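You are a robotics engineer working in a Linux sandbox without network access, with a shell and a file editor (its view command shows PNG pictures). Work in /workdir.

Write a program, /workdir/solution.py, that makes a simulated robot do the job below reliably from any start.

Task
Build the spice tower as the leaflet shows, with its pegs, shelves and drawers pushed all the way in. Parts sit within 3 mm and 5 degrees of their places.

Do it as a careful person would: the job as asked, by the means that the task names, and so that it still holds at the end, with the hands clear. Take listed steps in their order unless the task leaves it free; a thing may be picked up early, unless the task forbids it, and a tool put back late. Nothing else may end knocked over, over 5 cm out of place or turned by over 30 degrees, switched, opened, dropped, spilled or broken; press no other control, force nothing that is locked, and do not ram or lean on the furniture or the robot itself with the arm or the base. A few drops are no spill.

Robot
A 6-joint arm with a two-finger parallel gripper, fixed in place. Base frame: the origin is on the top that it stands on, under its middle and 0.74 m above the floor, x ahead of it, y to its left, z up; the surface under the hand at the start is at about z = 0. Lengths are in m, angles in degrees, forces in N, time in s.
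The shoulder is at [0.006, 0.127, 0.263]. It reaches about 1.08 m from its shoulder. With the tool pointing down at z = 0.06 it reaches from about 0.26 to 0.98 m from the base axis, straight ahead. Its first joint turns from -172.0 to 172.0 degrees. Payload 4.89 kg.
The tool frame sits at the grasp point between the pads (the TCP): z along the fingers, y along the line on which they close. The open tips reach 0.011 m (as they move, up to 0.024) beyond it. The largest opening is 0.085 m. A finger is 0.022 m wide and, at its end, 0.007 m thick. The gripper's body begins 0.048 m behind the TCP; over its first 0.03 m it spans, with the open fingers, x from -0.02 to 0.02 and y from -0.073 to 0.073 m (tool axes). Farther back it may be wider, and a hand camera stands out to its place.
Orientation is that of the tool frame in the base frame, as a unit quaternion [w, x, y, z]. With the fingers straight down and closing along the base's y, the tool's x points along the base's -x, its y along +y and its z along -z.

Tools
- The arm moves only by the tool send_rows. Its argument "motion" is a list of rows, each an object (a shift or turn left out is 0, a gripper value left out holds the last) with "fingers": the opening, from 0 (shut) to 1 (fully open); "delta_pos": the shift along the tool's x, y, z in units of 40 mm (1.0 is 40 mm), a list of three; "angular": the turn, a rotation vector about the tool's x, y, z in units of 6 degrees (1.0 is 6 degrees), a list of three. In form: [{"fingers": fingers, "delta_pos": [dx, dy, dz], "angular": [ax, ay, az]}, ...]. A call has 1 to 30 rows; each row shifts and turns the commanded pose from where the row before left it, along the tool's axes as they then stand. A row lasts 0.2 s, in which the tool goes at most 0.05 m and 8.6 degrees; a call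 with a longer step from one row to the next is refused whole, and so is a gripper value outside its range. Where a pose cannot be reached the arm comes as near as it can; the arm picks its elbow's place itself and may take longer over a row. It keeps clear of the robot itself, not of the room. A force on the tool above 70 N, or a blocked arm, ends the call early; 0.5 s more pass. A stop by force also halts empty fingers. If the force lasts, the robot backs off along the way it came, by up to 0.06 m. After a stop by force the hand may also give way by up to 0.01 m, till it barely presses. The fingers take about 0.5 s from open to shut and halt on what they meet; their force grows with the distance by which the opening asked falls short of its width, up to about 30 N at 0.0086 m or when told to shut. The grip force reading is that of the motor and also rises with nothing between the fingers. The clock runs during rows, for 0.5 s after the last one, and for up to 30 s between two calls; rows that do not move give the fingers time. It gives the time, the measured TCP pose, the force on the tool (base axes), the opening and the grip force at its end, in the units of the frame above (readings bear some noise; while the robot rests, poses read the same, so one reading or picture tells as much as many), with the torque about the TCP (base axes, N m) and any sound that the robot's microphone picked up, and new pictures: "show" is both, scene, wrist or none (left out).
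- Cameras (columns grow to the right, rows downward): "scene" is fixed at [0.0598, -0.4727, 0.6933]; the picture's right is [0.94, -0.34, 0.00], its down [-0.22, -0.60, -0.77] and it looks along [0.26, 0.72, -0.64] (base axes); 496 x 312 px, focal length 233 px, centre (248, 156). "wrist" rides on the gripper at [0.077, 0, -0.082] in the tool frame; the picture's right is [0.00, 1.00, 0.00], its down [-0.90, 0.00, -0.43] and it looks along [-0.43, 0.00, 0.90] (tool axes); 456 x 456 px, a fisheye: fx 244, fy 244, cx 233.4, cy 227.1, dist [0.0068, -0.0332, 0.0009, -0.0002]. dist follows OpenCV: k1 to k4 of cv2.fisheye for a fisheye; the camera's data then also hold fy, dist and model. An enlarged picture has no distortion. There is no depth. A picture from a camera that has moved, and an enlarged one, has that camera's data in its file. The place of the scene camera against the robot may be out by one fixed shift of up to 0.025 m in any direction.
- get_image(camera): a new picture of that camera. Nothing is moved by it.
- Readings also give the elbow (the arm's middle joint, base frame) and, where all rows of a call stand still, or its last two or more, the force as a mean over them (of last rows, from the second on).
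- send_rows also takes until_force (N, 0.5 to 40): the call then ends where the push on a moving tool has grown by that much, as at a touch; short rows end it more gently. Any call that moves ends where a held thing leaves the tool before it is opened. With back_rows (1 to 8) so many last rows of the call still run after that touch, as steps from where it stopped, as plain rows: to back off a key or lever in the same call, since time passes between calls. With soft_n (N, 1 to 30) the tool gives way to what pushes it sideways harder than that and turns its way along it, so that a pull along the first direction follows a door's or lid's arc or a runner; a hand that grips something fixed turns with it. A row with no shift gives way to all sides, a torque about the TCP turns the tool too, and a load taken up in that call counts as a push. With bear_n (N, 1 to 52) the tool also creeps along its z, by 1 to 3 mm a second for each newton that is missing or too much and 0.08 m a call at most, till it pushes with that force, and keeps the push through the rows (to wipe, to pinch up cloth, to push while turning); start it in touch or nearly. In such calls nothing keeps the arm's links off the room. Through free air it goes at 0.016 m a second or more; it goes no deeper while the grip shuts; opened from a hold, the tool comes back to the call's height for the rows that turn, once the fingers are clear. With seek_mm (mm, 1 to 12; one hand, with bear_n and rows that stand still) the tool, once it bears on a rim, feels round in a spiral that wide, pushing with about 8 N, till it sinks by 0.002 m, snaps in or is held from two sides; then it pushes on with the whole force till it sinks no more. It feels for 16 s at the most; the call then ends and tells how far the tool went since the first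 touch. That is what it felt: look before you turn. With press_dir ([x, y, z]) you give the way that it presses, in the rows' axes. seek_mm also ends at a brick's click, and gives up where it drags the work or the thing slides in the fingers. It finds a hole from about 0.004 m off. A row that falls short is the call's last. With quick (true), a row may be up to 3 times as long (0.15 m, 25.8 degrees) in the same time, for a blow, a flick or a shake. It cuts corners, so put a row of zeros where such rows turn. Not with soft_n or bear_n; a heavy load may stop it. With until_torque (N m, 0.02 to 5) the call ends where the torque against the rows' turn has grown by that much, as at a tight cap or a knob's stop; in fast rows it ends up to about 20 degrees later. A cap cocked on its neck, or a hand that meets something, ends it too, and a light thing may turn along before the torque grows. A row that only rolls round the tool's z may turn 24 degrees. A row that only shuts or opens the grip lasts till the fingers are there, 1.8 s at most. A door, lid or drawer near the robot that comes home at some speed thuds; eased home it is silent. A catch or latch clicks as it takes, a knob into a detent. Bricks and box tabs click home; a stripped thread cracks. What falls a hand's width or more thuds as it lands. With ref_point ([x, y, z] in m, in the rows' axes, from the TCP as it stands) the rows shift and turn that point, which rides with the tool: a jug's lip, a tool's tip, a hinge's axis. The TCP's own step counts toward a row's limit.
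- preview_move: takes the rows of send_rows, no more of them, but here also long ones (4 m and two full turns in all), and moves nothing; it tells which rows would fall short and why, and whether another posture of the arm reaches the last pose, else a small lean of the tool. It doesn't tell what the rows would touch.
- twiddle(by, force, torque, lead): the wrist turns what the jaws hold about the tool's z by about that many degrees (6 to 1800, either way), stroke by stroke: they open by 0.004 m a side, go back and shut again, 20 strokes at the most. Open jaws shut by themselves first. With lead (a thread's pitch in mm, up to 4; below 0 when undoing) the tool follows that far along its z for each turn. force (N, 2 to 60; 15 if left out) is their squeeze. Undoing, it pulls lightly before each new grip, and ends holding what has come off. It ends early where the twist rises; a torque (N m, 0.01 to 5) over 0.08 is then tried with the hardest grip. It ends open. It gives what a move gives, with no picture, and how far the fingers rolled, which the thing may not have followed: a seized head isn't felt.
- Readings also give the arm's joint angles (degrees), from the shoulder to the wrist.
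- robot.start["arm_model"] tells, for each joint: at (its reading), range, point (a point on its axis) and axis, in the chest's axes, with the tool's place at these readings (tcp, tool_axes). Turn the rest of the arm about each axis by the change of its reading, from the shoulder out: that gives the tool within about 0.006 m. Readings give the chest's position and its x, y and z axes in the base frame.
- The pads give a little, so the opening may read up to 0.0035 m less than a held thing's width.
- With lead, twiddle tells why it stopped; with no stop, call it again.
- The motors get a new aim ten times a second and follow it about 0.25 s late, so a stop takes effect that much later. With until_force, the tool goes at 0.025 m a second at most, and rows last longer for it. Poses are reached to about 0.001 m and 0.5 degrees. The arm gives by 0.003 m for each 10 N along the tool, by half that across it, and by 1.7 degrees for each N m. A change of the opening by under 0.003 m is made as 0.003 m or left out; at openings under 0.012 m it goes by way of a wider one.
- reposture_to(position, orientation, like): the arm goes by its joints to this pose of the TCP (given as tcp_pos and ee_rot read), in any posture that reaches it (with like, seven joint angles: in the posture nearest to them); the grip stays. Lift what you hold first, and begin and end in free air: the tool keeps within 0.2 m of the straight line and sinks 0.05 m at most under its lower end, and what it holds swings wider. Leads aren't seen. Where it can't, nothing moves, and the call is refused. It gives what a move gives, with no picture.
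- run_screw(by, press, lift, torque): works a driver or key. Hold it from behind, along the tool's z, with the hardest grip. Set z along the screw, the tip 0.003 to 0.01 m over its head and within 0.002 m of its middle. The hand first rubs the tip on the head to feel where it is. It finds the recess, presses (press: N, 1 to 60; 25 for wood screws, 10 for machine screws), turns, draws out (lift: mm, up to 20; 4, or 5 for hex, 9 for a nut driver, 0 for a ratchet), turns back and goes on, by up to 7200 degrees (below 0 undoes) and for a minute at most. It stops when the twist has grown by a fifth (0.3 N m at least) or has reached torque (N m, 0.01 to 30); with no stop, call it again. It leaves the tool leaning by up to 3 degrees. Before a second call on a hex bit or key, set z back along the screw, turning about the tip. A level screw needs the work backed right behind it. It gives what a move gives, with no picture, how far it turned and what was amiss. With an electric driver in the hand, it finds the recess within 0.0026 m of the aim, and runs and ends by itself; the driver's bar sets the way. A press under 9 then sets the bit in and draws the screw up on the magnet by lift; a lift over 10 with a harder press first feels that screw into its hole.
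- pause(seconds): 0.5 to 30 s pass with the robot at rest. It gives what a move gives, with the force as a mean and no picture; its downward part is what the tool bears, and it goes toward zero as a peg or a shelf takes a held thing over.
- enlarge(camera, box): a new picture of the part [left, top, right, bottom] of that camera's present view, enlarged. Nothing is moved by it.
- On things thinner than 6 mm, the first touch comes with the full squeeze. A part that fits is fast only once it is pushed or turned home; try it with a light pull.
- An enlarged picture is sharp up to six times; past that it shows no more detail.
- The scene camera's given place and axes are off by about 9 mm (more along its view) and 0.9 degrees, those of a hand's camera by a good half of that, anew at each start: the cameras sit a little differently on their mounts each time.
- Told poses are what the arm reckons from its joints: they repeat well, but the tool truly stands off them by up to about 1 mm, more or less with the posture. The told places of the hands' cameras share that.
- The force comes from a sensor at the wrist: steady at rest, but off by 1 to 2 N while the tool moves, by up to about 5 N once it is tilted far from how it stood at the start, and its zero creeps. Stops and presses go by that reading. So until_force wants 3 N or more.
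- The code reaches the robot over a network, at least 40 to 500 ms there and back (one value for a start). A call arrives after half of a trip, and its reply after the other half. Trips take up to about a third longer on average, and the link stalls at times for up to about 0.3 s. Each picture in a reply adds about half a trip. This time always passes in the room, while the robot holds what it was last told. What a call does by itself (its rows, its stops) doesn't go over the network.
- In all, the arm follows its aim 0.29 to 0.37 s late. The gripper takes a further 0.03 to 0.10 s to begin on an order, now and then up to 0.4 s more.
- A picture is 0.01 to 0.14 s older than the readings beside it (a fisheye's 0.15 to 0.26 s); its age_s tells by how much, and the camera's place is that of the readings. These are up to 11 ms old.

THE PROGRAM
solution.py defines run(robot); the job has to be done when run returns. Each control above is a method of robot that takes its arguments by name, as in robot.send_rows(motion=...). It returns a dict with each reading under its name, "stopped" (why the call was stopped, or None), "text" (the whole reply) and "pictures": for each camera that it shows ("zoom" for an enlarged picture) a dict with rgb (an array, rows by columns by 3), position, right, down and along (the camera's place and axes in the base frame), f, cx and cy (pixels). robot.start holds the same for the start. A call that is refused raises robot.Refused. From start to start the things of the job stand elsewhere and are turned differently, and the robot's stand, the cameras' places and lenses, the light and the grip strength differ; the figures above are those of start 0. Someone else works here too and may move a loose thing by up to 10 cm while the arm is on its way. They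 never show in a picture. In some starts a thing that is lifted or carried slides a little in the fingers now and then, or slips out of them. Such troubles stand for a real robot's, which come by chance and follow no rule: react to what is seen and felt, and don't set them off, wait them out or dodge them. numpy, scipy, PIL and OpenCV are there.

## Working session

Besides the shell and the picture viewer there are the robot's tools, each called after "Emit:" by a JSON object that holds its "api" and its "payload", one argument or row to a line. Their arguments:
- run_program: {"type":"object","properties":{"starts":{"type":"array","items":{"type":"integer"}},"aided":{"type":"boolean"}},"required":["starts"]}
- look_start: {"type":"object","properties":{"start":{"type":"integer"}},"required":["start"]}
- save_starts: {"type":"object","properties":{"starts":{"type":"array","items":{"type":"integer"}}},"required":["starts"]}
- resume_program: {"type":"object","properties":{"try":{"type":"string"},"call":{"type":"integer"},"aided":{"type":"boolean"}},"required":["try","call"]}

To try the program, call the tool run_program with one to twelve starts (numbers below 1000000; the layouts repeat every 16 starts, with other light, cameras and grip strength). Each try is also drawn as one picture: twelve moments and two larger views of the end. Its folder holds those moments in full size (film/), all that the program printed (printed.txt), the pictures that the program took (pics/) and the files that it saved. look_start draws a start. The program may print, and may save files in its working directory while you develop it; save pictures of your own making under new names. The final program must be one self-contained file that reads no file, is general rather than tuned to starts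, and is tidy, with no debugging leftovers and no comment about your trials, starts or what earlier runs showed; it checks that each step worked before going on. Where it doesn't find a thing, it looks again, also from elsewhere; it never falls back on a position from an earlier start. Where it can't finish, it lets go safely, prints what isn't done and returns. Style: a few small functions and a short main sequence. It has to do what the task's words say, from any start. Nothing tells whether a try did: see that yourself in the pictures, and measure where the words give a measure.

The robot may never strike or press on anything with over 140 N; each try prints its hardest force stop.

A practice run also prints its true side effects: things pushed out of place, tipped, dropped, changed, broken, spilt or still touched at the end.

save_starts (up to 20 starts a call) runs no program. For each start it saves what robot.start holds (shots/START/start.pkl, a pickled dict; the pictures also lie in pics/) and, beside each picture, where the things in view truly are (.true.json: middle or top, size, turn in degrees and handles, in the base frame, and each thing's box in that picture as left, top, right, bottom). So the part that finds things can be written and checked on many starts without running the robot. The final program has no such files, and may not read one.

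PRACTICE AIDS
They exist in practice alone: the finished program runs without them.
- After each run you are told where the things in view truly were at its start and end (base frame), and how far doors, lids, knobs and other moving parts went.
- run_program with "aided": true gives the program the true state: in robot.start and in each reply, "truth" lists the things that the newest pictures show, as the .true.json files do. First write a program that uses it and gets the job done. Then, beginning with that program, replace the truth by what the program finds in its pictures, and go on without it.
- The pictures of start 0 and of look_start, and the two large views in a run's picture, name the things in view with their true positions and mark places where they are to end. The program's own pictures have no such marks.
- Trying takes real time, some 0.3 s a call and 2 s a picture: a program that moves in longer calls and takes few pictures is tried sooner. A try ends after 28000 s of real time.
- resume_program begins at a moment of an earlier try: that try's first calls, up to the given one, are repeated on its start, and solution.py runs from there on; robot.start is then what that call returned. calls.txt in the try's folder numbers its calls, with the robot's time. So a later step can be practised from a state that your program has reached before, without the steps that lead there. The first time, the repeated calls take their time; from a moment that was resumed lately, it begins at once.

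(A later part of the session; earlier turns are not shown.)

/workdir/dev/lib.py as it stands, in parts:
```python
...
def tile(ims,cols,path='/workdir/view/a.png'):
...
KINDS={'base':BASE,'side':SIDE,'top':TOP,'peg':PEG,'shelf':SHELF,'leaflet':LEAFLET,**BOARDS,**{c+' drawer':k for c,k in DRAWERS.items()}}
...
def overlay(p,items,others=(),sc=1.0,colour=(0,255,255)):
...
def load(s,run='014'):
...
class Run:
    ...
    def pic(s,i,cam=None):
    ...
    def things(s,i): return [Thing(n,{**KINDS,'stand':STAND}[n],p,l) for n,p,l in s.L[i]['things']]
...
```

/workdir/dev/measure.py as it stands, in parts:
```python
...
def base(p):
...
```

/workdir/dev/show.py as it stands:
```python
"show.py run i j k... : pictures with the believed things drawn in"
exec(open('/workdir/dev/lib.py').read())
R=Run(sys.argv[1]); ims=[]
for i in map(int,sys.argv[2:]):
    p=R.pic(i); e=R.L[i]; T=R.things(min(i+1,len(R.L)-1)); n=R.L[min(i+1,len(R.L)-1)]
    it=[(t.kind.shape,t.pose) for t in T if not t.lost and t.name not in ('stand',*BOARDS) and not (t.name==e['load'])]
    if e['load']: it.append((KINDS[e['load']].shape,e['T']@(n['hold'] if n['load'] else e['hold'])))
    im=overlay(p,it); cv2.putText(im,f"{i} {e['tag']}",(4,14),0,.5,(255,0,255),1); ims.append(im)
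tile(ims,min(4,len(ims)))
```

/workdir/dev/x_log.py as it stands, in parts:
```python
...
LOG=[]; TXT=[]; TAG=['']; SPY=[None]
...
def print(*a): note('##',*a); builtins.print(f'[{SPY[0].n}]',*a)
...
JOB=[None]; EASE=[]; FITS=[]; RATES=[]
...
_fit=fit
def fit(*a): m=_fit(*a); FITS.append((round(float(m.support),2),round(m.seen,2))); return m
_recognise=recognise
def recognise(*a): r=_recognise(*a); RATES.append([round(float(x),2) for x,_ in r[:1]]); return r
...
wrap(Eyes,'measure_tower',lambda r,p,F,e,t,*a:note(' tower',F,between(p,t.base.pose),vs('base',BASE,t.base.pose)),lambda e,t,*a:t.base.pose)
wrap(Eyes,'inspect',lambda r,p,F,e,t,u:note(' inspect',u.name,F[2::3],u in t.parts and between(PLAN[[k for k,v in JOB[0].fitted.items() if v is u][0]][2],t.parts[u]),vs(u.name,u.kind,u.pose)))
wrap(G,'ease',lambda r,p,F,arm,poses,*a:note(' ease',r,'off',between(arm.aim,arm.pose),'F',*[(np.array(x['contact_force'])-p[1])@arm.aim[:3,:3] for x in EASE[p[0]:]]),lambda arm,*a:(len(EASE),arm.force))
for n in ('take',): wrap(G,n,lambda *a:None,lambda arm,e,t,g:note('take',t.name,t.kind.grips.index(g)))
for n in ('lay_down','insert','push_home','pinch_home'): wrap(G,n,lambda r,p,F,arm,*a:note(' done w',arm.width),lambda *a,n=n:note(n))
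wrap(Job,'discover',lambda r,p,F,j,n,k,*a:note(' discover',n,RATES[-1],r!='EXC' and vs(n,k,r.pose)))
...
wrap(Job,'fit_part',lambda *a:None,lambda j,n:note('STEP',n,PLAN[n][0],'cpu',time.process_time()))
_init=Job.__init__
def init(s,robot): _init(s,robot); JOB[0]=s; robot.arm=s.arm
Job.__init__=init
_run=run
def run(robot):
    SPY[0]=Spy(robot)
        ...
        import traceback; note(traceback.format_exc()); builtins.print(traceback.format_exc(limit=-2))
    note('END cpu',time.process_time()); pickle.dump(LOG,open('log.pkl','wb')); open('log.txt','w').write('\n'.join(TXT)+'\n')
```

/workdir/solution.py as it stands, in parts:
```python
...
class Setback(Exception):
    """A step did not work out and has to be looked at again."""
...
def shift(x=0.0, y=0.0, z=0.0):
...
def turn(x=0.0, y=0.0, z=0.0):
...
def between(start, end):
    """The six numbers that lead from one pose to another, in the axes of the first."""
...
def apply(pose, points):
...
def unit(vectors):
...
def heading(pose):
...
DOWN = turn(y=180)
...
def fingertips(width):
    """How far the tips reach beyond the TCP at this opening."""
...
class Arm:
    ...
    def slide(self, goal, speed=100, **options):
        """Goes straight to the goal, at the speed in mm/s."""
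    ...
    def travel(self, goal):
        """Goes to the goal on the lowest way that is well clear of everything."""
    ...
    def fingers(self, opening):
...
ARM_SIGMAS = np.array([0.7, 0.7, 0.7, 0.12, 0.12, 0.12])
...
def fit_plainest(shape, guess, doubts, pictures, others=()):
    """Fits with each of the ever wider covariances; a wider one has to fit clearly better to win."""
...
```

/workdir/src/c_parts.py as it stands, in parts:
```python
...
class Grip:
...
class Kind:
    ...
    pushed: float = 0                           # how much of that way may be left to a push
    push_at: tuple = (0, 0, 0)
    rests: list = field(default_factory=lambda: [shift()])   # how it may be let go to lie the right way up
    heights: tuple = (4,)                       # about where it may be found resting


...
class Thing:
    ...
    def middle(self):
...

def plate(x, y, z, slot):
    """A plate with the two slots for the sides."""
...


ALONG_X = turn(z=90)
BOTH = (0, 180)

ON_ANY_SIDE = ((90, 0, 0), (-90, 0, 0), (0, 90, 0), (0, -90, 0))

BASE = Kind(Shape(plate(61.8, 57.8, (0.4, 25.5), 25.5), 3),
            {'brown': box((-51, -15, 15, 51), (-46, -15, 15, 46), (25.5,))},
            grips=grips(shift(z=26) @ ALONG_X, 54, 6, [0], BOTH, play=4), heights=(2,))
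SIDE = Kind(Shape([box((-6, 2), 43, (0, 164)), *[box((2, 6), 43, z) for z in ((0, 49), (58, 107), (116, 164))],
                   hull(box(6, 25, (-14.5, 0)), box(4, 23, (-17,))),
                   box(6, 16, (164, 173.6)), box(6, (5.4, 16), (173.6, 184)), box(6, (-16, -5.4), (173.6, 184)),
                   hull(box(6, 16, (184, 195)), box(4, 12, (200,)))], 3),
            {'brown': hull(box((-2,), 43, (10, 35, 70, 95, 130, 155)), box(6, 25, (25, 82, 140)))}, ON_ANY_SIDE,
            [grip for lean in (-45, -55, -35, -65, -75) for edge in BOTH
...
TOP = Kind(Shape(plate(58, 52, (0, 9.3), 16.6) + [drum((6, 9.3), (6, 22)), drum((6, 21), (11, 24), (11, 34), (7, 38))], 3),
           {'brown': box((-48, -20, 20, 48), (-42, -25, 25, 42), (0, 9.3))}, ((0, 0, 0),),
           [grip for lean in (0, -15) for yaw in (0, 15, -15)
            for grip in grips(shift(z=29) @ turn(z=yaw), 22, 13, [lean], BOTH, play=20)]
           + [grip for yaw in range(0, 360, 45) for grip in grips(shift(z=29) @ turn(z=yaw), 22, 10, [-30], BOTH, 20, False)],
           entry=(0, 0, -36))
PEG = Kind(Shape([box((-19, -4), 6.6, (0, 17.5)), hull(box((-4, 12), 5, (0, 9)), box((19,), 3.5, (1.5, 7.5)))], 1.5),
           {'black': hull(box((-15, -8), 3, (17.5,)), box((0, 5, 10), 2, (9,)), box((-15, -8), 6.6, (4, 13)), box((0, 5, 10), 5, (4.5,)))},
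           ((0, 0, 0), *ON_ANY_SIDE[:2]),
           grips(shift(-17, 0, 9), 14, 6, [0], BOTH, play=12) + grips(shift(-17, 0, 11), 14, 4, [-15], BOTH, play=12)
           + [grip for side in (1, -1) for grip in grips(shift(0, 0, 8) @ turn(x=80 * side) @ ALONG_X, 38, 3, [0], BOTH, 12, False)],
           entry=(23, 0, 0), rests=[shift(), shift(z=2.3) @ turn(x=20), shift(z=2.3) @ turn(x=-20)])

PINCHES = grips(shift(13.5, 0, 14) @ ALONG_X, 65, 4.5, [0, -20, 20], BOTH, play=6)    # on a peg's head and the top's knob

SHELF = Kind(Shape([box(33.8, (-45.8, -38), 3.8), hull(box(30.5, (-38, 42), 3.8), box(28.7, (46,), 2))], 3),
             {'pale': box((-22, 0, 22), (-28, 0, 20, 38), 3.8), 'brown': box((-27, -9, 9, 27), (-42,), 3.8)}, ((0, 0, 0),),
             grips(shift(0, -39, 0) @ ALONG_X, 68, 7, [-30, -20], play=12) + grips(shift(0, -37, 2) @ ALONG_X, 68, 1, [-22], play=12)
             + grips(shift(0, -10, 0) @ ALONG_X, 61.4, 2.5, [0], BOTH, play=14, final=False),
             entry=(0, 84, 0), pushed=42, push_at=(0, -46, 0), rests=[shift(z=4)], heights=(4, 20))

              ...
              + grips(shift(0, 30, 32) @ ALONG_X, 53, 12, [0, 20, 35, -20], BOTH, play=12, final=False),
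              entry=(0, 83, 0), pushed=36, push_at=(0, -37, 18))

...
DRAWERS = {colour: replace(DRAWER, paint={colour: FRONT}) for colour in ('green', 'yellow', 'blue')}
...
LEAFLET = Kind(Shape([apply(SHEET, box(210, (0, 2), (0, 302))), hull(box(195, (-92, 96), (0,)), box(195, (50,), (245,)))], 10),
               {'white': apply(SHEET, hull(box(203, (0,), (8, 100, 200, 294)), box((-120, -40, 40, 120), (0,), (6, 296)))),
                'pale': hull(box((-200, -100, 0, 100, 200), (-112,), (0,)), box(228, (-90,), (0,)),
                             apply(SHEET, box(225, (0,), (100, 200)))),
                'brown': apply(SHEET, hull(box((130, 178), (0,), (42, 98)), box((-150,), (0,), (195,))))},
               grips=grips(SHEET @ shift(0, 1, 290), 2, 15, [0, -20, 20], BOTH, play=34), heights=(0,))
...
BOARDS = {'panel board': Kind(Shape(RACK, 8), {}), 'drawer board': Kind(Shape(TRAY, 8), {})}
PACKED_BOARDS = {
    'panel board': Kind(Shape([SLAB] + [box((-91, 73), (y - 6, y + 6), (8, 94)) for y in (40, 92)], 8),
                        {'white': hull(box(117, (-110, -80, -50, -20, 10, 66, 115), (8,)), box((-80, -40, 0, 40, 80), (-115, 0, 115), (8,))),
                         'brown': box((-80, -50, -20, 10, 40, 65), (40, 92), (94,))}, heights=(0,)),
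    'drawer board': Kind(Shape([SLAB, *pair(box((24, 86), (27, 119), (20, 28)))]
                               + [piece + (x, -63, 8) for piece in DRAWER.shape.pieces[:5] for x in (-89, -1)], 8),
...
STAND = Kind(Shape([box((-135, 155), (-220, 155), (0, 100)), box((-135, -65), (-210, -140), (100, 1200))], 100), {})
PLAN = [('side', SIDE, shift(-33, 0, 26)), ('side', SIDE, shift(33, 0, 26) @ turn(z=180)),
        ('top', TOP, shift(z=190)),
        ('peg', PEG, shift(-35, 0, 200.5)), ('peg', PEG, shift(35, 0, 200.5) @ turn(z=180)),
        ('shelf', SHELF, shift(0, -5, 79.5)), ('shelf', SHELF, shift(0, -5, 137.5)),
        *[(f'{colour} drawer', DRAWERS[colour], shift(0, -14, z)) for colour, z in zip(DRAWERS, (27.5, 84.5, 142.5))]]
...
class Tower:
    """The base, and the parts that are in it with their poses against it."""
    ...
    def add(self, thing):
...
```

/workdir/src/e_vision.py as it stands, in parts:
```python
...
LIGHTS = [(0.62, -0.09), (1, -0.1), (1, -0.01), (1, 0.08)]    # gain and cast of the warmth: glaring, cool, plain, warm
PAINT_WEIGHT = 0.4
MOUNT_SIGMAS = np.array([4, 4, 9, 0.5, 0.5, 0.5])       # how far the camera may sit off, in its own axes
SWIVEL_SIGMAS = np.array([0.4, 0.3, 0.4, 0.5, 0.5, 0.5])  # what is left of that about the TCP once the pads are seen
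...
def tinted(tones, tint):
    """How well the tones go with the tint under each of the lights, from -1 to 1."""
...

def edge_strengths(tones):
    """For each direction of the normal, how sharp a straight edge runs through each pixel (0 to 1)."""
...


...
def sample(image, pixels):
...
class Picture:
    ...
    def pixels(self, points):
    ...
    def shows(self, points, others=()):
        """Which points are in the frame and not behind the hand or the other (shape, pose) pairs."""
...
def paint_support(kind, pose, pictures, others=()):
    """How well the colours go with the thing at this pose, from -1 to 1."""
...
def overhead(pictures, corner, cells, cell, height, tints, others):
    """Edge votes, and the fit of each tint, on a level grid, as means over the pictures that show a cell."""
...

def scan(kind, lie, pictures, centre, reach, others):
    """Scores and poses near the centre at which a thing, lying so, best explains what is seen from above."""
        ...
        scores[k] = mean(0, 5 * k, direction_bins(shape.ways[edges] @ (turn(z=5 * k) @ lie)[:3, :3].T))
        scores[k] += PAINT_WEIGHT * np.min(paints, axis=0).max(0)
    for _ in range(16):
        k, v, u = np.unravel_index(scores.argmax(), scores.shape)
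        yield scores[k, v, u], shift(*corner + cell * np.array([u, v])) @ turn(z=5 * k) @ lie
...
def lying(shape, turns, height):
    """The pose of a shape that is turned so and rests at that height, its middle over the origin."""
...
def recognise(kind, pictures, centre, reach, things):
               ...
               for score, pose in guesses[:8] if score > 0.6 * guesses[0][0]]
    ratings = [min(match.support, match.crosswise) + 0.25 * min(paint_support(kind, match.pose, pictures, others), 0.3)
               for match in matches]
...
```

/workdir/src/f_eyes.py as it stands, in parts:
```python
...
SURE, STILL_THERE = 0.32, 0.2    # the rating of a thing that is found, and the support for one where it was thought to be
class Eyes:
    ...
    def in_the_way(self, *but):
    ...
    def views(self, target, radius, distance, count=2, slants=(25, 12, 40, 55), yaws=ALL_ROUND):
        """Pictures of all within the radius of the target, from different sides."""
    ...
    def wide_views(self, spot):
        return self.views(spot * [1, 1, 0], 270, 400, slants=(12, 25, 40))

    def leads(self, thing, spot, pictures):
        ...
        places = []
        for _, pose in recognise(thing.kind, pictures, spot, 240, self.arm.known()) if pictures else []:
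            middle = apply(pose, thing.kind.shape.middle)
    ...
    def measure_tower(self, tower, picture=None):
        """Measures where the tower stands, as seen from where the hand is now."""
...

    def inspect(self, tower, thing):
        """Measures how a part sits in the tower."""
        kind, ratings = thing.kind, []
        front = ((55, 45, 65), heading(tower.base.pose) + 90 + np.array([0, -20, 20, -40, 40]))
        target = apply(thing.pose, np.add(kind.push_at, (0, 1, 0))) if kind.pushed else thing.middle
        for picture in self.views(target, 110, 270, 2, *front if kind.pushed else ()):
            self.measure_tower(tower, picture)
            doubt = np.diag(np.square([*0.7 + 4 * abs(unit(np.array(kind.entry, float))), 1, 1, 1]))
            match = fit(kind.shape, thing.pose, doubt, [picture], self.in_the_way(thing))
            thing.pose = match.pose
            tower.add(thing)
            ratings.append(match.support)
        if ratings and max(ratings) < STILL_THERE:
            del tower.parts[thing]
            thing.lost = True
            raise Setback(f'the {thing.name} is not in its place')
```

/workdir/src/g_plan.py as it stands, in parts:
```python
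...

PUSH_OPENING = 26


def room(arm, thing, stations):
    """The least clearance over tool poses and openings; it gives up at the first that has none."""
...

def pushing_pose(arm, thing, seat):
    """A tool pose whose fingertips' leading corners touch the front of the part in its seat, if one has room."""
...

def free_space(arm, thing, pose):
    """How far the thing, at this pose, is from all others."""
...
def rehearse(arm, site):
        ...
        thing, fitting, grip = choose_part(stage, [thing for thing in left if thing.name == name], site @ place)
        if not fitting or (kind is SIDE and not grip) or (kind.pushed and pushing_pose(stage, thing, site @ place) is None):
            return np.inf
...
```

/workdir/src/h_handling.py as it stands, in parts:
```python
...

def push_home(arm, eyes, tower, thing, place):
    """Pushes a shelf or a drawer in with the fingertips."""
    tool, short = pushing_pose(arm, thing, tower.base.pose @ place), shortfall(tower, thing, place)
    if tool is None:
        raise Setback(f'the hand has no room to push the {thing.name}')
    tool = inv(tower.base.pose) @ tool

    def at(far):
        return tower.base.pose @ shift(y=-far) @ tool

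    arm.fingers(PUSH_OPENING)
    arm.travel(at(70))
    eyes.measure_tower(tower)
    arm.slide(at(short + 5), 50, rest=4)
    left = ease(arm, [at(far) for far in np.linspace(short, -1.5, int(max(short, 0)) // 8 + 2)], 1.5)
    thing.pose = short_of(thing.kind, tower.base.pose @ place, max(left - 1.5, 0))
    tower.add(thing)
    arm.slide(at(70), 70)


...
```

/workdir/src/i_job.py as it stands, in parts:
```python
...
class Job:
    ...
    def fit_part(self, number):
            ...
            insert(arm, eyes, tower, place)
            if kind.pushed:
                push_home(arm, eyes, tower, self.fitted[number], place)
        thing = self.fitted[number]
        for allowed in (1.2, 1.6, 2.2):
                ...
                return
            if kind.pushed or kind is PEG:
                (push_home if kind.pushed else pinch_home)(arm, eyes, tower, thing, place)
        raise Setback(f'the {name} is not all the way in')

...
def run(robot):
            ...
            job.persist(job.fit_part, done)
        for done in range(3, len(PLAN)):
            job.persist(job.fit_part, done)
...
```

Emit:
{"api": "resume_program", "payload": {
  "try": "runs/017_start4",
  "call": 277,
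  "aided": true
}}

```text
start 4: the program ran to its end; ended at 586 s after 29 calls; force stops 0; side effects: none; picture: runs/018_start4/film.png
truly, at the start (base frame, m): spice tower base middle [0.461, -0.468, 0.013], turned 130.0 degrees; grooved side middle [0.21, -0.388, 0.051], turned 90.0 degrees; locking peg middle [0.234, -0.515, 0.017], turned 21.0 degrees; sliding shelf middle [0.658, -0.374, 0.024], turned 3.0 degrees; grooved side middle [0.21, -0.44, 0.051], turned 90.0 degrees; locking peg middle [0.328, -0.554, 0.017], turned -63.0 degrees; sliding shelf middle [0.768, -0.368, 0.024], turned 3.0 degrees; tower top middle [0.146, -0.582, 0.027], turned -87.0 degrees; green spice drawer middle [0.721, -0.507, 0.032], turned 3.0 degrees; yellow spice drawer middle [0.885, -0.484, 0.028], turned 77.0 degrees; blue spice drawer middle [0.633, -0.512, 0.032], turned 3.0 degrees; lid middle [-0.26, -0.45, 0.27], turned -180.0 degrees; tower panel board middle [0.21, -0.48, 0.012], turned 0.0 degrees; water bottle middle [-0.26, -0.45, 0.167], turned -180.0 degrees
truly, at the end (base frame, m): spice tower base middle [0.461, -0.468, 0.013], turned 130.0 degrees; grooved side middle [0.44, -0.443, 0.118], turned 130.0 degrees; locking peg middle [0.234, -0.515, 0.017], turned 21.0 degrees; sliding shelf middle [0.658, -0.374, 0.024], turned 3.0 degrees; grooved side middle [0.482, -0.493, 0.118], turned -50.0 degrees; locking peg middle [0.484, -0.495, 0.209], turned -50.0 degrees; sliding shelf middle [0.768, -0.368, 0.024], turned 3.0 degrees; tower top middle [0.461, -0.468, 0.209], turned 130.0 degrees; green spice drawer middle [0.721, -0.507, 0.032], turned 3.0 degrees; yellow spice drawer middle [0.885, -0.484, 0.028], turned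 77.0 degrees; blue spice drawer middle [0.633, -0.512, 0.032], turned 3.0 degrees; tower drawer board middle [0.717, -0.444, 0.01], turned 3.0 degrees; tower panel board middle [0.21, -0.48, 0.012], turned 0.0 degrees; spice tower leaflet middle [0.464, -0.171, 0.133], turned 8.0 degrees
```

```bash
cd /workdir && cat runs/018_start4/log.txt | tr -d "'" | cut -c1-190; python3 dev/show.py 017_start4 116 118 119 121 130 131 132 134
```

```text
start tcp[-51.6   0.2 286.7] F[ 0.6 -0.8 -0.2] w25.6 {base: [-0.  0. 13.] 0,  peg: [-43.3  -0.2 209. ] 0,  top: [ -0.   0. 209.] 0}
ready tcp[-85.   0. 229.] F[ 0.3 -0.1  0. ] w0.0 {base: [-0.  0. 13.] 0,  peg: [-43.3  -0.2 209. ] 0,  top: [ -0.   0. 209.] 0}
x-76.0 tcp[-76.1   0.  229.3] F[ 0.4 -0.5  0. ] w0.0 {base: [-0.  0. 13.] 0,  peg: [-43.3  -0.2 209. ] 0,  top: [ -0.   0. 209.] 0}
x-74.5 tcp[-74.5   0.  229. ] F[ 0.1 -0.8 -0.2] w0.0 {base: [-0.  0. 13.] 0,  peg: [-43.3  -0.2 209. ] 0,  top: [ -0.   0. 209.] 0}
x-73.0 tcp[-73.1   0.9 229. ] F[ 0.4 -0.3 -0.3] w0.0 {base: [-0.  0. 13.] 0,  peg: [-43.3  -0.2 209. ] 0,  top: [ -0.   0. 209.] 0}
x-71.5 tcp[-71.   -0.5 228.8] F[ 0.4 -0.2 -0.3] w0.0 {base: [-0.  0. 13.] 0,  peg: [-40.5   0.  209. ] 0,  top: [ -0.   0. 209.] 0}
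x-70.0 tcp[-69.5   0.4 228.6] F[ 0.4 -0.3 -0.3] w0.0 {base: [-0.  0. 13.] 0,  peg: [-40.5   0.  209. ] 0,  top: [ -0.   0. 209.] 0}
x-68.5 tcp[-68.6   0.1 228.7] F[ 0.6 -0.2 -0.3] w0.0 {base: [-0.  0. 13.] 0,  peg: [-39.1   0.1 209. ] 0,  top: [ -0.   0. 209.] 0}
x-67.0 tcp[-66.6  -0.  228.8] F[ 0.3 -0.5 -0.2] w0.0 {base: [-0.  0. 13.] 0,  peg: [-36.9  -0.4 209. ] 0,  top: [ -0.   0. 209.] 0}
x-65.5 tcp[-65.9  -0.1 228.7] F[ 0.2 -0.3 -0.4] w0.0 {base: [-0.  0. 13.] 0,  peg: [-35.5  -0.3 209. ] 0,  top: [ -0.   0. 209.] 0}
x-64.0 tcp[-63.9  -0.3 228.6] F[ 0.  -0.6 -0.1] w0.0 {base: [-0.  0. 13.] 0,  peg: [-34.1  -0.1 209. ] 0,  top: [  1.4   0.1 209. ] 0}
x-62.5 tcp[-62.8  -0.6 228.8] F[ 0.3 -0.5 -0.2] w0.0 {base: [-0.  0. 13.] 0,  peg: [-32.6  -0.  209. ] 0,  top: [  2.8   0.2 209. ] 0}
x-61.0 tcp[-60.6   0.3 228.5] F[ 0.3 -0.5  0. ] w0.0 {base: [-0.  0. 13.] 0,  peg: [-31.2   0.1 209. ] 0,  top: [  5.   -0.3 209. ] 0}
back tcp[-85.    0.  228.6] F[ 0.8 -0.6 -0.5] w0.0 {base: [-0.  0. 13.] 0,  peg: [-35.5  -0.3 209. ] 0,  top: [ -0.   0. 209.] 0}
```

View /workdir/view/a.png

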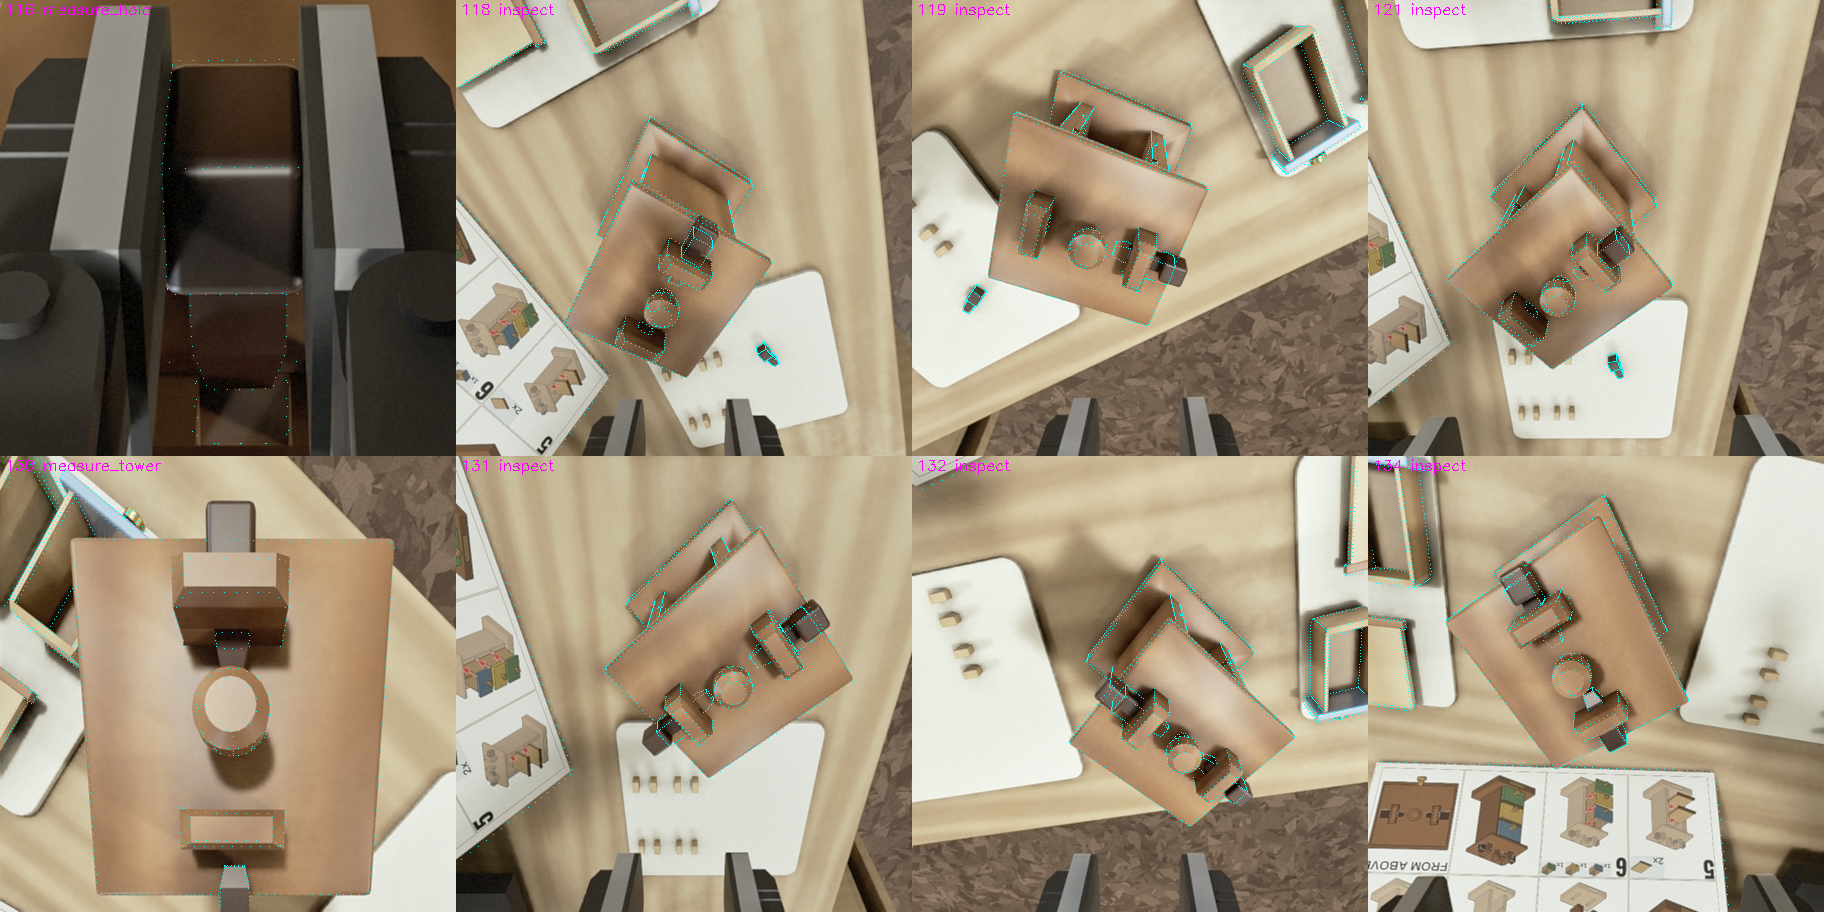

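```bash
cd /workdir && python3 - <<'EOF'
def sub(f,a,b,n=1):
    s=open(f).read(); assert a in s,(f,a); open(f,'w').write(s.replace(a,b) if n==0 else s.replace(a,b,n))
def cut(f,a,b,new):
    s=open(f).read(); i=s.index(a); j=s.index(b,i) if b else len(s); open(f,'w').write(s[:i]+new+s[j:])
f='src/c_parts.py'
sub(f,'''    push_at: tuple = (0, 0, 0)
''','''    pushes: list = field(default_factory=list)  # grips that only touch it, to push it home
''')
sub(f,'''def plate(''','''def pushes(spot, width, postures):
    """Ways to push along the x of spot with the leading corners of the fingertips, by lean and flip."""
    return [Grip(spot @ turn(y=lean) @ turn(z=flip) @ DOWN @ shift(-11 if flip else 11, 0, -fingertips(width)), width, width, False)
            for lean, flip in postures]


def plate(''')
sub(f,'''BOTH = (0, 180)

''','''BOTH = (0, 180)
FROM_THE_FRONT = ((-38, 0), (-50, 0), (-62, 180))
''')
sub(f,'''           entry=(23, 0, 0), rests=''','''           entry=(23, 0, 0), pushed=8, pushes=pushes(shift(-19, 0, 5), 0, itertools.product((-10, -25, 0), BOTH)),
           rests=''')
cut(f,'PINCHES =','SHELF = ','')
sub(f,'push_at=(0, -46, 0), rests','pushes=pushes(shift(y=-46) @ ALONG_X, 26, FROM_THE_FRONT),\n             rests')
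sub(f,'push_at=(0, -37, 18))','pushes=pushes(shift(0, -37, 18) @ ALONG_X, 26, FROM_THE_FRONT))')
f='src/g_plan.py'
sub(f,'''PUSH_OPENING = 26


''','')
cut(f,'def pushing_pose','def free_space','''def choose_push(arm, thing, seat):
    """A way to push the part into its seat for which the hand has room, if there is one."""
    for push in thing.kind.pushes:
        if room(arm, thing, [(short_of(thing.kind, seat, far) @ push.pose, push.width) for far in (4, 70)]) > 0:
            return push


''')
sub(f,'(kind.pushed and pushing_pose(stage, thing, site @ place) is None)','(kind.pushed and not choose_push(stage, thing, site @ place))')
f='src/h_handling.py'
cut(f,'def push_home',None,'''def push_home(arm, eyes, tower, thing, place):
    """Pushes a peg, a shelf or a drawer in with the fingertips."""
    push, short = choose_push(arm, thing, tower.base.pose @ place), max(shortfall(tower, thing, place), 0)
    if not push:
        raise Setback(f'the hand has no room to push the {thing.name}')

    def tool(far):
        return short_of(thing.kind, tower.base.pose @ place, far) @ push.pose

    arm.fingers(push.opening)
    arm.travel(tool(70))
    eyes.measure_tower(tower)
    arm.slide(tool(short + 16), 50, rest=4)
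    left = ease(arm, [tool(far) for far in np.linspace(short, -2, int(short) // 8 + 2)], 1.5)
    thing.pose = short_of(thing.kind, tower.base.pose @ place, max(left - 2, 0))
    tower.add(thing)
    arm.slide(tool(left + 4), 8, rest=0)
    arm.slide(tool(70), 70)
''')
f='src/f_eyes.py'
cut(f,'    def inspect',None,'''    def inspect(self, tower, thing):
        """Measures how a part sits in the tower."""
        kind, way = thing.kind, unit(np.array(thing.kind.entry, float))
        if way[1]:
            yaws = heading(tower.base.pose) + 90 + np.arange(-40, 41, 20)
            pictures = self.views(apply(thing.pose, kind.shape.middle * (0, 0, 1) - 50 * way), 110, 270, 2, (55, 45, 65, 35), yaws)
        else:
            pictures = self.views(thing.middle, 110, 270)
        if not pictures:
            raise Setback(f'there is no view of the {thing.name}')
        stands = []
        for picture in pictures:
            self.measure_tower(tower, picture)
            stands.append(tower.base.pose)
        for picture, stand in zip(pictures, stands):
            picture.tool = tower.base.pose @ inv(stand) @ picture.tool
        doubts = [np.diag(np.square([*0.7 + spread * abs(way), 1, 1, 1])) for spread in (2, 8)]
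        match = fit_plainest(kind.shape, thing.pose, doubts, pictures, self.in_the_way(thing))
        if match.support < STILL_THERE:
            del tower.parts[thing]
            thing.lost = True
            raise Setback(f'the {thing.name} is not in its place')
        thing.pose = match.pose
        tower.add(thing)
''')
f='src/i_job.py'
sub(f,'''            if kind.pushed or kind is PEG:
                (push_home if kind.pushed else pinch_home)(arm, eyes, tower, thing, place)
''','''            if kind.pushed:
                push_home(arm, eyes, tower, thing, place)
''')
sub(f,'for done in range(3, len(PLAN)):','for done in reversed(range(3, len(PLAN))):')
f='dev/x_log.py'
sub(f,",'pinch_home')",")")
sub(f,"F[2::3],u in","F[-2:],u in")
sub(f,"between(PLAN[[k for k,v in JOB[0].fitted.items() if v is u][0]][2],t.parts[u])","between(PLAN[[k for k,v in JOB[0].fitted.items() if v is u][0]][2],t.parts[u])")
sub(f,"FITS.append((round(float(m.support),2),round(m.seen,2)))","FITS.append(round(100*float(m.support))+round(m.seen,2))")
sub(f,'''_init=Job.__init__
def init(s,robot): _init(s,robot); JOB[0]=s; robot.arm=s.arm
Job.__init__=init
''','''import io,base64
ALLKINDS=[BASE,SIDE,TOP,PEG,SHELF,LEAFLET,STAND,*DRAWERS.values(),*BOARDS.values(),*PACKED_BOARDS.values()]
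class P(pickle.Pickler):
    def persistent_id(s,o):
        if isinstance(o,Kind): return ('k',ALLKINDS.index(o))
        if isinstance(o,Thing):
            s.things=getattr(s,'things',[]); return None
def snapshot(j):
    T=j.arm.things; ix=lambda t:T.index(t) if t in T else None
    return dict(things=[(t.name,ALLKINDS.index(t.kind),t.pose,t.lost) for t in T],base=ix(j.tower.base),parts=[(ix(t),p) for t,p in j.tower.parts.items()],
        fitted={n:ix(t) for n,t in j.fitted.items()},leaflet=ix(j.leaflet),home=j.leaflet_home,lens=j.eyes.camera.lens,aim=j.arm.aim)
def restore(j,d):
    T=j.arm.things=[Thing(n,ALLKINDS[k],p,l) for n,k,p,l in d['things']]; j.tower=Tower(T[d['base']]); j.tower.parts={T[i]:p for i,p in d['parts']}
    j.fitted={n:T[i] for n,i in d['fitted'].items()}; j.leaflet=T[d['leaflet']]; j.leaflet_home=d['home']; j.eyes.camera.lens=d['lens']; j.eyes.camera.sigmas=ARM_SIGMAS; j.arm.aim=d['aim']
SNAPS=[]; COUNT=[0]; STATE=[None]
_persist=Job.persist
def persist(j,action,*a,**k):
    COUNT[0]+=1
    if STATE[0] and COUNT[0]<STATE[0][1]: return
    if j.tower and not j.arm.load: SNAPS.append((SPY[0].n,COUNT[0],action.__name__+str([getattr(x,'name',x) for x in a]),snapshot(j)))
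    return _persist(j,action,*a,**k)
Job.persist=persist
_init=Job.__init__
def init(s,robot):
    if STATE[0]:
        robot.n=STATE[0][0]+1; robot.last=robot.start=robot.r.send_rows(motion=[{}],show='wrist'); robot.truth=robot.start.get('truth')
    _init(s,robot); JOB[0]=s; robot.arm=s.arm
    if STATE[0]: restore(s,STATE[0][3])
Job.__init__=init
''')
cut(f,'class P(','def snapshot','')
sub(f,"pickle.dump(LOG,open('log.pkl','wb'));","pickle.dump(LOG,open('log.pkl','wb')); pickle.dump(SNAPS,open('snaps.pkl','wb'));")
EOF
cat > dev/resume.py <<'EOF'
"resume.py run [call] : lists snapshots, or builds solution.py to resume from the last one at or before the call"
import pickle,sys,base64,os
S=pickle.load(open(f'/workdir/runs/{sys.argv[1]}/snaps.pkl','rb'))
if len(sys.argv)<3: print([(s[0],s[2]) for s in S]); sys.exit()
s=[s for s in S if s[0]<=int(sys.argv[2])][-1]
open('/workdir/dev/x_state.py','w').write(f"\nSTATE[0]=pickle.loads(base64.b64decode({base64.b64encode(pickle.dumps(s))!r}))\n")
os.system('/workdir/dev/build.sh dev/x_log.py dev/x_state.py '+' '.join(sys.argv[3:])); print('resume at call',s[0],s[2])
EOF
cat > dev/w14.py <<'EOF'
exec(open('/workdir/dev/lib.py').read())
R=Run('017_start9'); P=[R.pic(10),R.pic(11)]
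for name,i in (('side',13),('side',14),('top',18),('peg',20),('peg',22)):
    T=[t for t in R.things(i) if not t.lost]; b=[t for t in T if t.name=='panel board'][0]
    t0=time.time(); r=recognise(KINDS[name],P,b.middle,240,T); print(name,f'{time.time()-t0:.1f}s',[(round(float(x),2),apply(p,KINDS[name].shape.middle).round().tolist()) for x,p in r[:5]])
EOF
python3 dev/w14.py
```

```text
side 4.6s [(0.42, [388.0, -690.0, 51.0]), (0.36, [388.0, -690.0, 51.0]), (0.18, [723.0, -513.0, 5.0]), (0.17, [724.0, -472.0, 7.0]), (0.15, [721.0, -466.0, 14.0])]
side 4.5s [(0.18, [724.0, -513.0, 5.0]), (0.14, [724.0, -471.0, 7.0]), (0.14, [721.0, -471.0, 13.0]), (0.12, [415.0, -929.0, 46.0]), (0.1, [721.0, -506.0, 7.0])]
top 1.9s [(0.49, [540.0, -740.0, 28.0]), (0.49, [540.0, -740.0, 27.0]), (0.37, [542.0, -759.0, 10.0]), (0.29, [543.0, -735.0, 26.0]), (0.24, [545.0, -733.0, 29.0])]
peg 5.0s [(0.56, [516.0, -626.0, 15.0]), (0.51, [518.0, -628.0, 11.0]), (0.43, [513.0, -625.0, 15.0]), (0.42, [513.0, -630.0, 9.0]), (0.31, [680.0, -546.0, 13.0])]
peg 5.8s [(0.31, [681.0, -546.0, 11.0]), (0.26, [678.0, -482.0, 16.0]), (0.26, [691.0, -474.0, 12.0]), (0.24, [696.0, -617.0, 7.0]), (0.23, [690.0, -539.0, 16.0])]
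```

```bash
cd /workdir && cat > dev/w15.py <<'EOF'
exec(open('/workdir/dev/lib.py').read())
R=Run('017_start9'); P=[R.pic(10),R.pic(11)]
T=[t for t in R.things(22) if not t.lost]; b=[t for t in T if t.name=='panel board'][0]
for name,tr in (('side',(440,-690)),('peg',(509,-535))):
    k=KINDS[name]; G=[g for turns in k.lies for h in k.heights for g in scan(k,lying(k.shape,turns,h),P,b.middle,240,[])]
    G.sort(key=lambda g:-g[0]); print(name,[(n,round(float(s),2)) for n,(s,p) in enumerate(G) if norm(apply(p,k.shape.middle)[:2]-tr)<15],[round(float(s),2) for s,_ in G[:20]])
ims=[overlay(p,[]) for p in P]
v,u=np.mgrid[:456,:456]; pts=np.dstack([b.middle[0]-300+u*600/456,b.middle[1]-300+v*600/456,0*u])
for p in P:
    t=sample(p.tones,p.pixels(pts)); m=np.dstack([tinted(t,x).max(0) for x in ('brown','pale','white')]); ims.append(np.uint8((m+1)*127))
tile(ims,4)
EOF
python3 dev/w15.py
```

```text
side [(38, 0.55)] [0.63, 0.62, 0.61, 0.61, 0.61, 0.61, 0.61, 0.6, 0.6, 0.6, 0.6, 0.59, 0.59, 0.59, 0.59, 0.59, 0.58, 0.58, 0.58, 0.58]
peg [] [0.89, 0.77, 0.7, 0.66, 0.62, 0.6, 0.6, 0.58, 0.58, 0.58, 0.58, 0.58, 0.58, 0.58, 0.58, 0.58, 0.57, 0.57, 0.57, 0.57]
```

View /workdir/view/a.png

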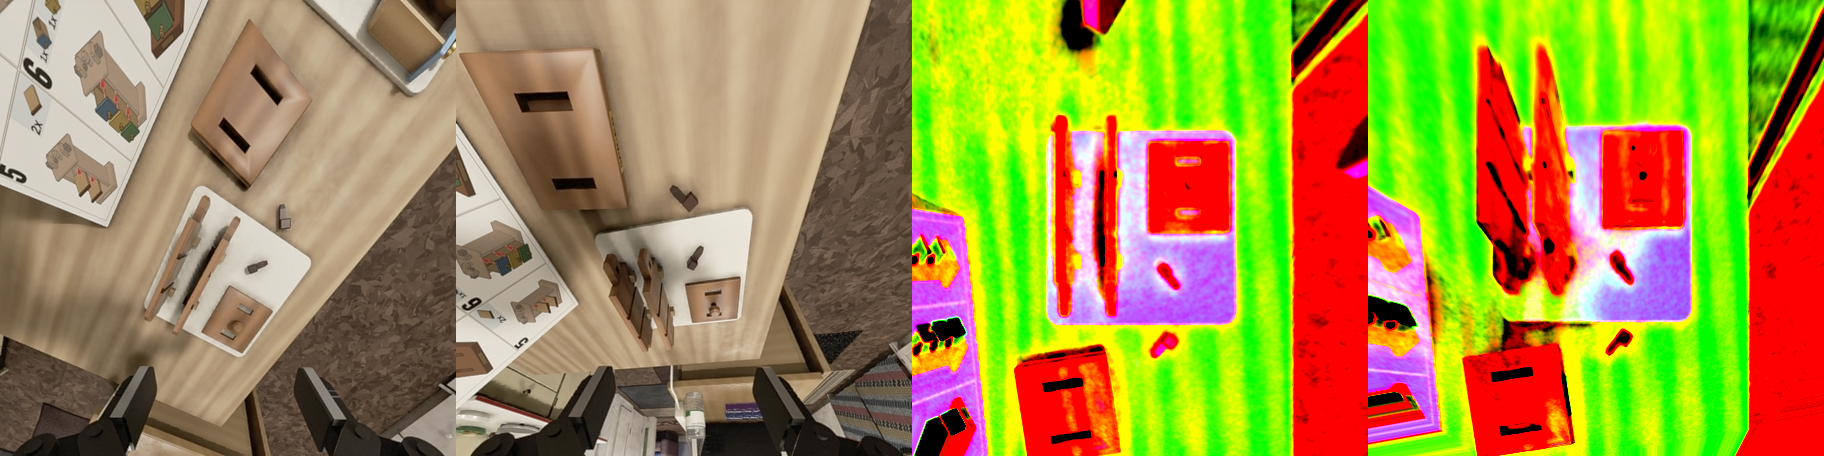

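```bash
cd /workdir && cat > dev/ed.py <<'EOF'
def sub(f,a,b,n=1):
    s=open(f).read(); assert a in s,(f,a); open(f,'w').write(s.replace(a,b) if n==0 else s.replace(a,b,n))
def cut(f,a,b,new):
    s=open(f).read(); i=s.index(a); j=s.index(b,i) if b else len(s); open(f,'w').write(s[:i]+new+s[j:])
A,B,C,D,E,F,G,H,I=sorted(__import__('glob').glob('/workdir/src/[a-i]_*.py'))
EOF
python3 - <<'EOF'
exec(open('dev/ed.py').read())
sub(E,'PAINT_WEIGHT = 0.4\n','')
sub(E,'''def edge_strengths''','''def paint_credit(agreement):
    """What colours add to a rating: wrong ones count against a thing, right ones prove little."""
    return 0.25 * np.minimum(agreement, 0.3)


def edge_strengths''')
sub(E,'scores[k] += PAINT_WEIGHT * np.min(paints, axis=0).max(0)','scores[k] += paint_credit(np.min(paints, axis=0).max(0))')
sub(E,'0.25 * min(paint_support(kind, match.pose, pictures, others), 0.3)','paint_credit(paint_support(kind, match.pose, pictures, others))')
sub(F,'self.views(spot * [1, 1, 0], 270, 400, slants=(12, 25, 40))','self.views(spot * [1, 1, 0], 215, 380, slants=(12, 25, 40))')
sub(F,'pictures, spot, 240,','pictures, spot, 200,')
EOF
python3 dev/w15.py;  python3 dev/w14.py
```

```text
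side [] [0.36, 0.36, 0.35, 0.35, 0.34, 0.34, 0.33, 0.33, 0.33, 0.32, 0.32, 0.32, 0.32, 0.32, 0.32, 0.31, 0.31, 0.31, 0.31, 0.3]
peg [(1, 0.49), (3, 0.39), (6, 0.33), (26, 0.29), (30, 0.28)] [0.56, 0.49, 0.44, 0.39, 0.38, 0.34, 0.33, 0.31, 0.31, 0.31, 0.31, 0.3, 0.3, 0.3, 0.3, 0.3, 0.3, 0.3, 0.3, 0.3]
side 4.3s [(0.22, [417.0, -908.0, 45.0]), (0.19, [418.0, -905.0, 46.0]), (0.16, [422.0, -883.0, 49.0]), (0.1, [422.0, -883.0, 49.0]), (0.05, [412.0, -931.0, 48.0])]
side 4.0s [(0.21, [417.0, -908.0, 45.0]), (0.15, [422.0, -883.0, 49.0]), (0.15, [418.0, -905.0, 44.0]), (0.11, [422.0, -883.0, 49.0]), (0.05, [417.0, -908.0, 48.0])]
top 2.3s [(0.49, [540.0, -740.0, 28.0]), (0.49, [540.0, -740.0, 27.0]), (0.26, [544.0, -735.0, 26.0]), (0.26, [551.0, -624.0, 19.0]), (0.26, [551.0, -624.0, 19.0])]
peg 6.0s [(0.62, [516.0, -626.0, 15.0]), (0.54, [510.0, -536.0, 5.0]), (0.51, [508.0, -536.0, 11.0]), (0.51, [518.0, -628.0, 11.0]), (0.43, [513.0, -625.0, 15.0])]
peg 6.6s [(0.54, [510.0, -535.0, 6.0]), (0.51, [508.0, -537.0, 10.0]), (0.44, [507.0, -538.0, 7.0]), (0.18, [399.0, -641.0, 14.0]), (0.1, [511.0, -632.0, 11.0])]
```

```bash
cd /workdir && cat > dev/w16.py <<'EOF'
exec(open('/workdir/dev/lib.py').read())
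R=Run('017_start9'); P=[R.pic(10),R.pic(11)]
T=[t for t in R.things(22) if not t.lost]; b=[t for t in T if t.name=='panel board'][0]
for tr in ((440,-690),(388,-690)):
  for Q in (P,P[:1],P[1:]):
    print(tr,[f'{s:.2f}' for turns in SIDE.lies[:2] for h in (4,8) for s,p in [next(scan(SIDE,lying(SIDE.shape,turns,h),Q,tr,12,[]))]])
ims=[]
for Q in (P[:1],P[1:]):
    v,u=np.mgrid[:120,:120]; pts=np.dstack([290+u*2.5,-840+v*2.5,94+0*u])
    ims.append(cv2.resize(np.uint8(np.exp(sample(Q[0].tones,Q[0].pixels(pts)))-30),None,fx=4,fy=4))
    m=overhead(Q,np.array([290,-840]),120,2.5,94,['brown'],[])
    ims.append(cv2.resize(np.uint8(np.dstack([m[0][0].clip(0)*2,m[0][6].clip(0)*2,(m[1].max(0)+200)//3]).clip(0,255)),None,fx=4,fy=4,interpolation=0))
tile(ims,4)
EOF
python3 dev/w16.py
```

```text
(440, -690) ['0.23', '0.24', '0.22', '0.23']
(440, -690) ['0.33', '0.35', '0.34', '0.34']
(440, -690) ['0.26', '0.25', '0.24', '0.25']
(388, -690) ['0.26', '0.29', '0.28', '0.30']
(388, -690) ['0.34', '0.32', '0.35', '0.32']
(388, -690) ['0.38', '0.40', '0.41', '0.40']
```

View /workdir/view/a.png

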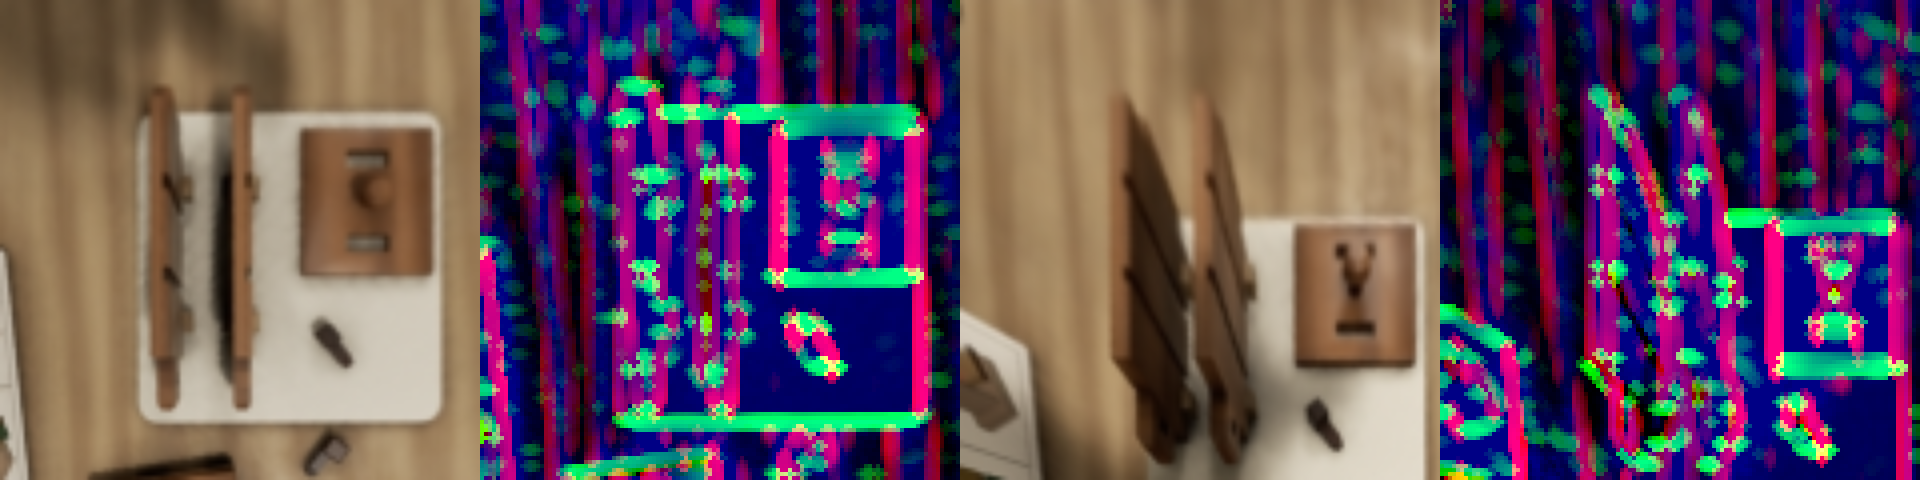

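```bash
cd /workdir && python3 - <<'EOF'
exec(open('dev/ed.py').read())
cut(E,'def paint_credit','def edge_strengths','')
sub(E,'scores[k] += paint_credit(np.min(paints, axis=0).max(0))','scores[k] += 0.4 * np.min(paints, axis=0).max(0).clip(max=0.7)')
sub(E,'paint_credit(paint_support(kind, match.pose, pictures, others))','0.25 * min(paint_support(kind, match.pose, pictures, others), 0.3)')
sub(E,'''def scan(''','''def off_the_table(pictures, corner, cells, cell):
    """Which cells of a level grid are neither pale nor white, nor amid such ground."""
    v, u = np.mgrid[-80:cells * cell + 80:5, -80:cells * cell + 80:5]
    points = np.c_[corner[0] + u.ravel(), corner[1] + v.ravel(), np.zeros(u.size)]
    light = np.any([picture.shows(points) & (tinted(sample(picture.tones, picture.pixels(points).reshape(*u.shape, 2)), tint).max(0) > 0).ravel()
                    for picture in pictures for tint in ('pale', 'white')], axis=0)
    table = cv2.morphologyEx(cv2.medianBlur(np.uint8(light.reshape(u.shape)), 5), cv2.MORPH_CLOSE,
                             cv2.getStructuringElement(cv2.MORPH_ELLIPSE, (31, 31)))
    return cv2.resize(table[16:-16, 16:-16], (cells, cells)) == 0


def scan(''')
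sub(E,'''    for _ in range(16):
        k, v, u''','''    scores[:, off_the_table(pictures, corner, cells, cell)] = -1
    for _ in range(16):
        k, v, u''')
EOF
sed -i 's/,240,/,200,/' dev/w14.py dev/w15.py; python3 dev/w15.py;  python3 dev/w14.py
```

```text
side [(18, 0.48)] [0.51, 0.5, 0.5, 0.5, 0.5, 0.5, 0.49, 0.49, 0.49, 0.49, 0.49, 0.49, 0.48, 0.48, 0.48, 0.48, 0.48, 0.48, 0.48, 0.48]
peg [(3, 0.57), (4, 0.54), (18, 0.47)] [0.77, 0.66, 0.59, 0.57, 0.54, 0.54, 0.53, 0.5, 0.5, 0.5, 0.5, 0.49, 0.49, 0.48, 0.48, 0.48, 0.48, 0.48, 0.47, 0.47]
side 5.1s [(0.42, [388.0, -690.0, 51.0]), (0.29, [558.0, -725.0, 13.0]), (0.22, [409.0, -672.0, -0.0]), (0.16, [410.0, -670.0, 10.0]), (0.16, [422.0, -882.0, 50.0])]
side 5.1s [(0.3, [560.0, -724.0, 14.0]), (0.29, [558.0, -725.0, 13.0]), (0.28, [408.0, -673.0, 17.0]), (0.17, [407.0, -671.0, 13.0]), (0.15, [422.0, -882.0, 50.0])]
top 2.8s [(0.49, [540.0, -740.0, 28.0]), (0.49, [540.0, -740.0, 27.0]), (0.26, [551.0, -624.0, 19.0]), (0.25, [544.0, -735.0, 30.0]), (0.24, [544.0, -734.0, 30.0])]
peg 6.0s [(0.56, [516.0, -626.0, 15.0]), (0.54, [510.0, -536.0, 5.0]), (0.54, [517.0, -628.0, 16.0]), (0.5, [508.0, -536.0, 11.0]), (0.47, [513.0, -624.0, 15.0])]
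peg 5.5s [(0.55, [510.0, -536.0, 5.0]), (0.51, [508.0, -536.0, 11.0]), (0.24, [681.0, -523.0, 10.0]), (0.21, [678.0, -627.0, 15.0]), (0.2, [682.0, -570.0, 6.0])]
```

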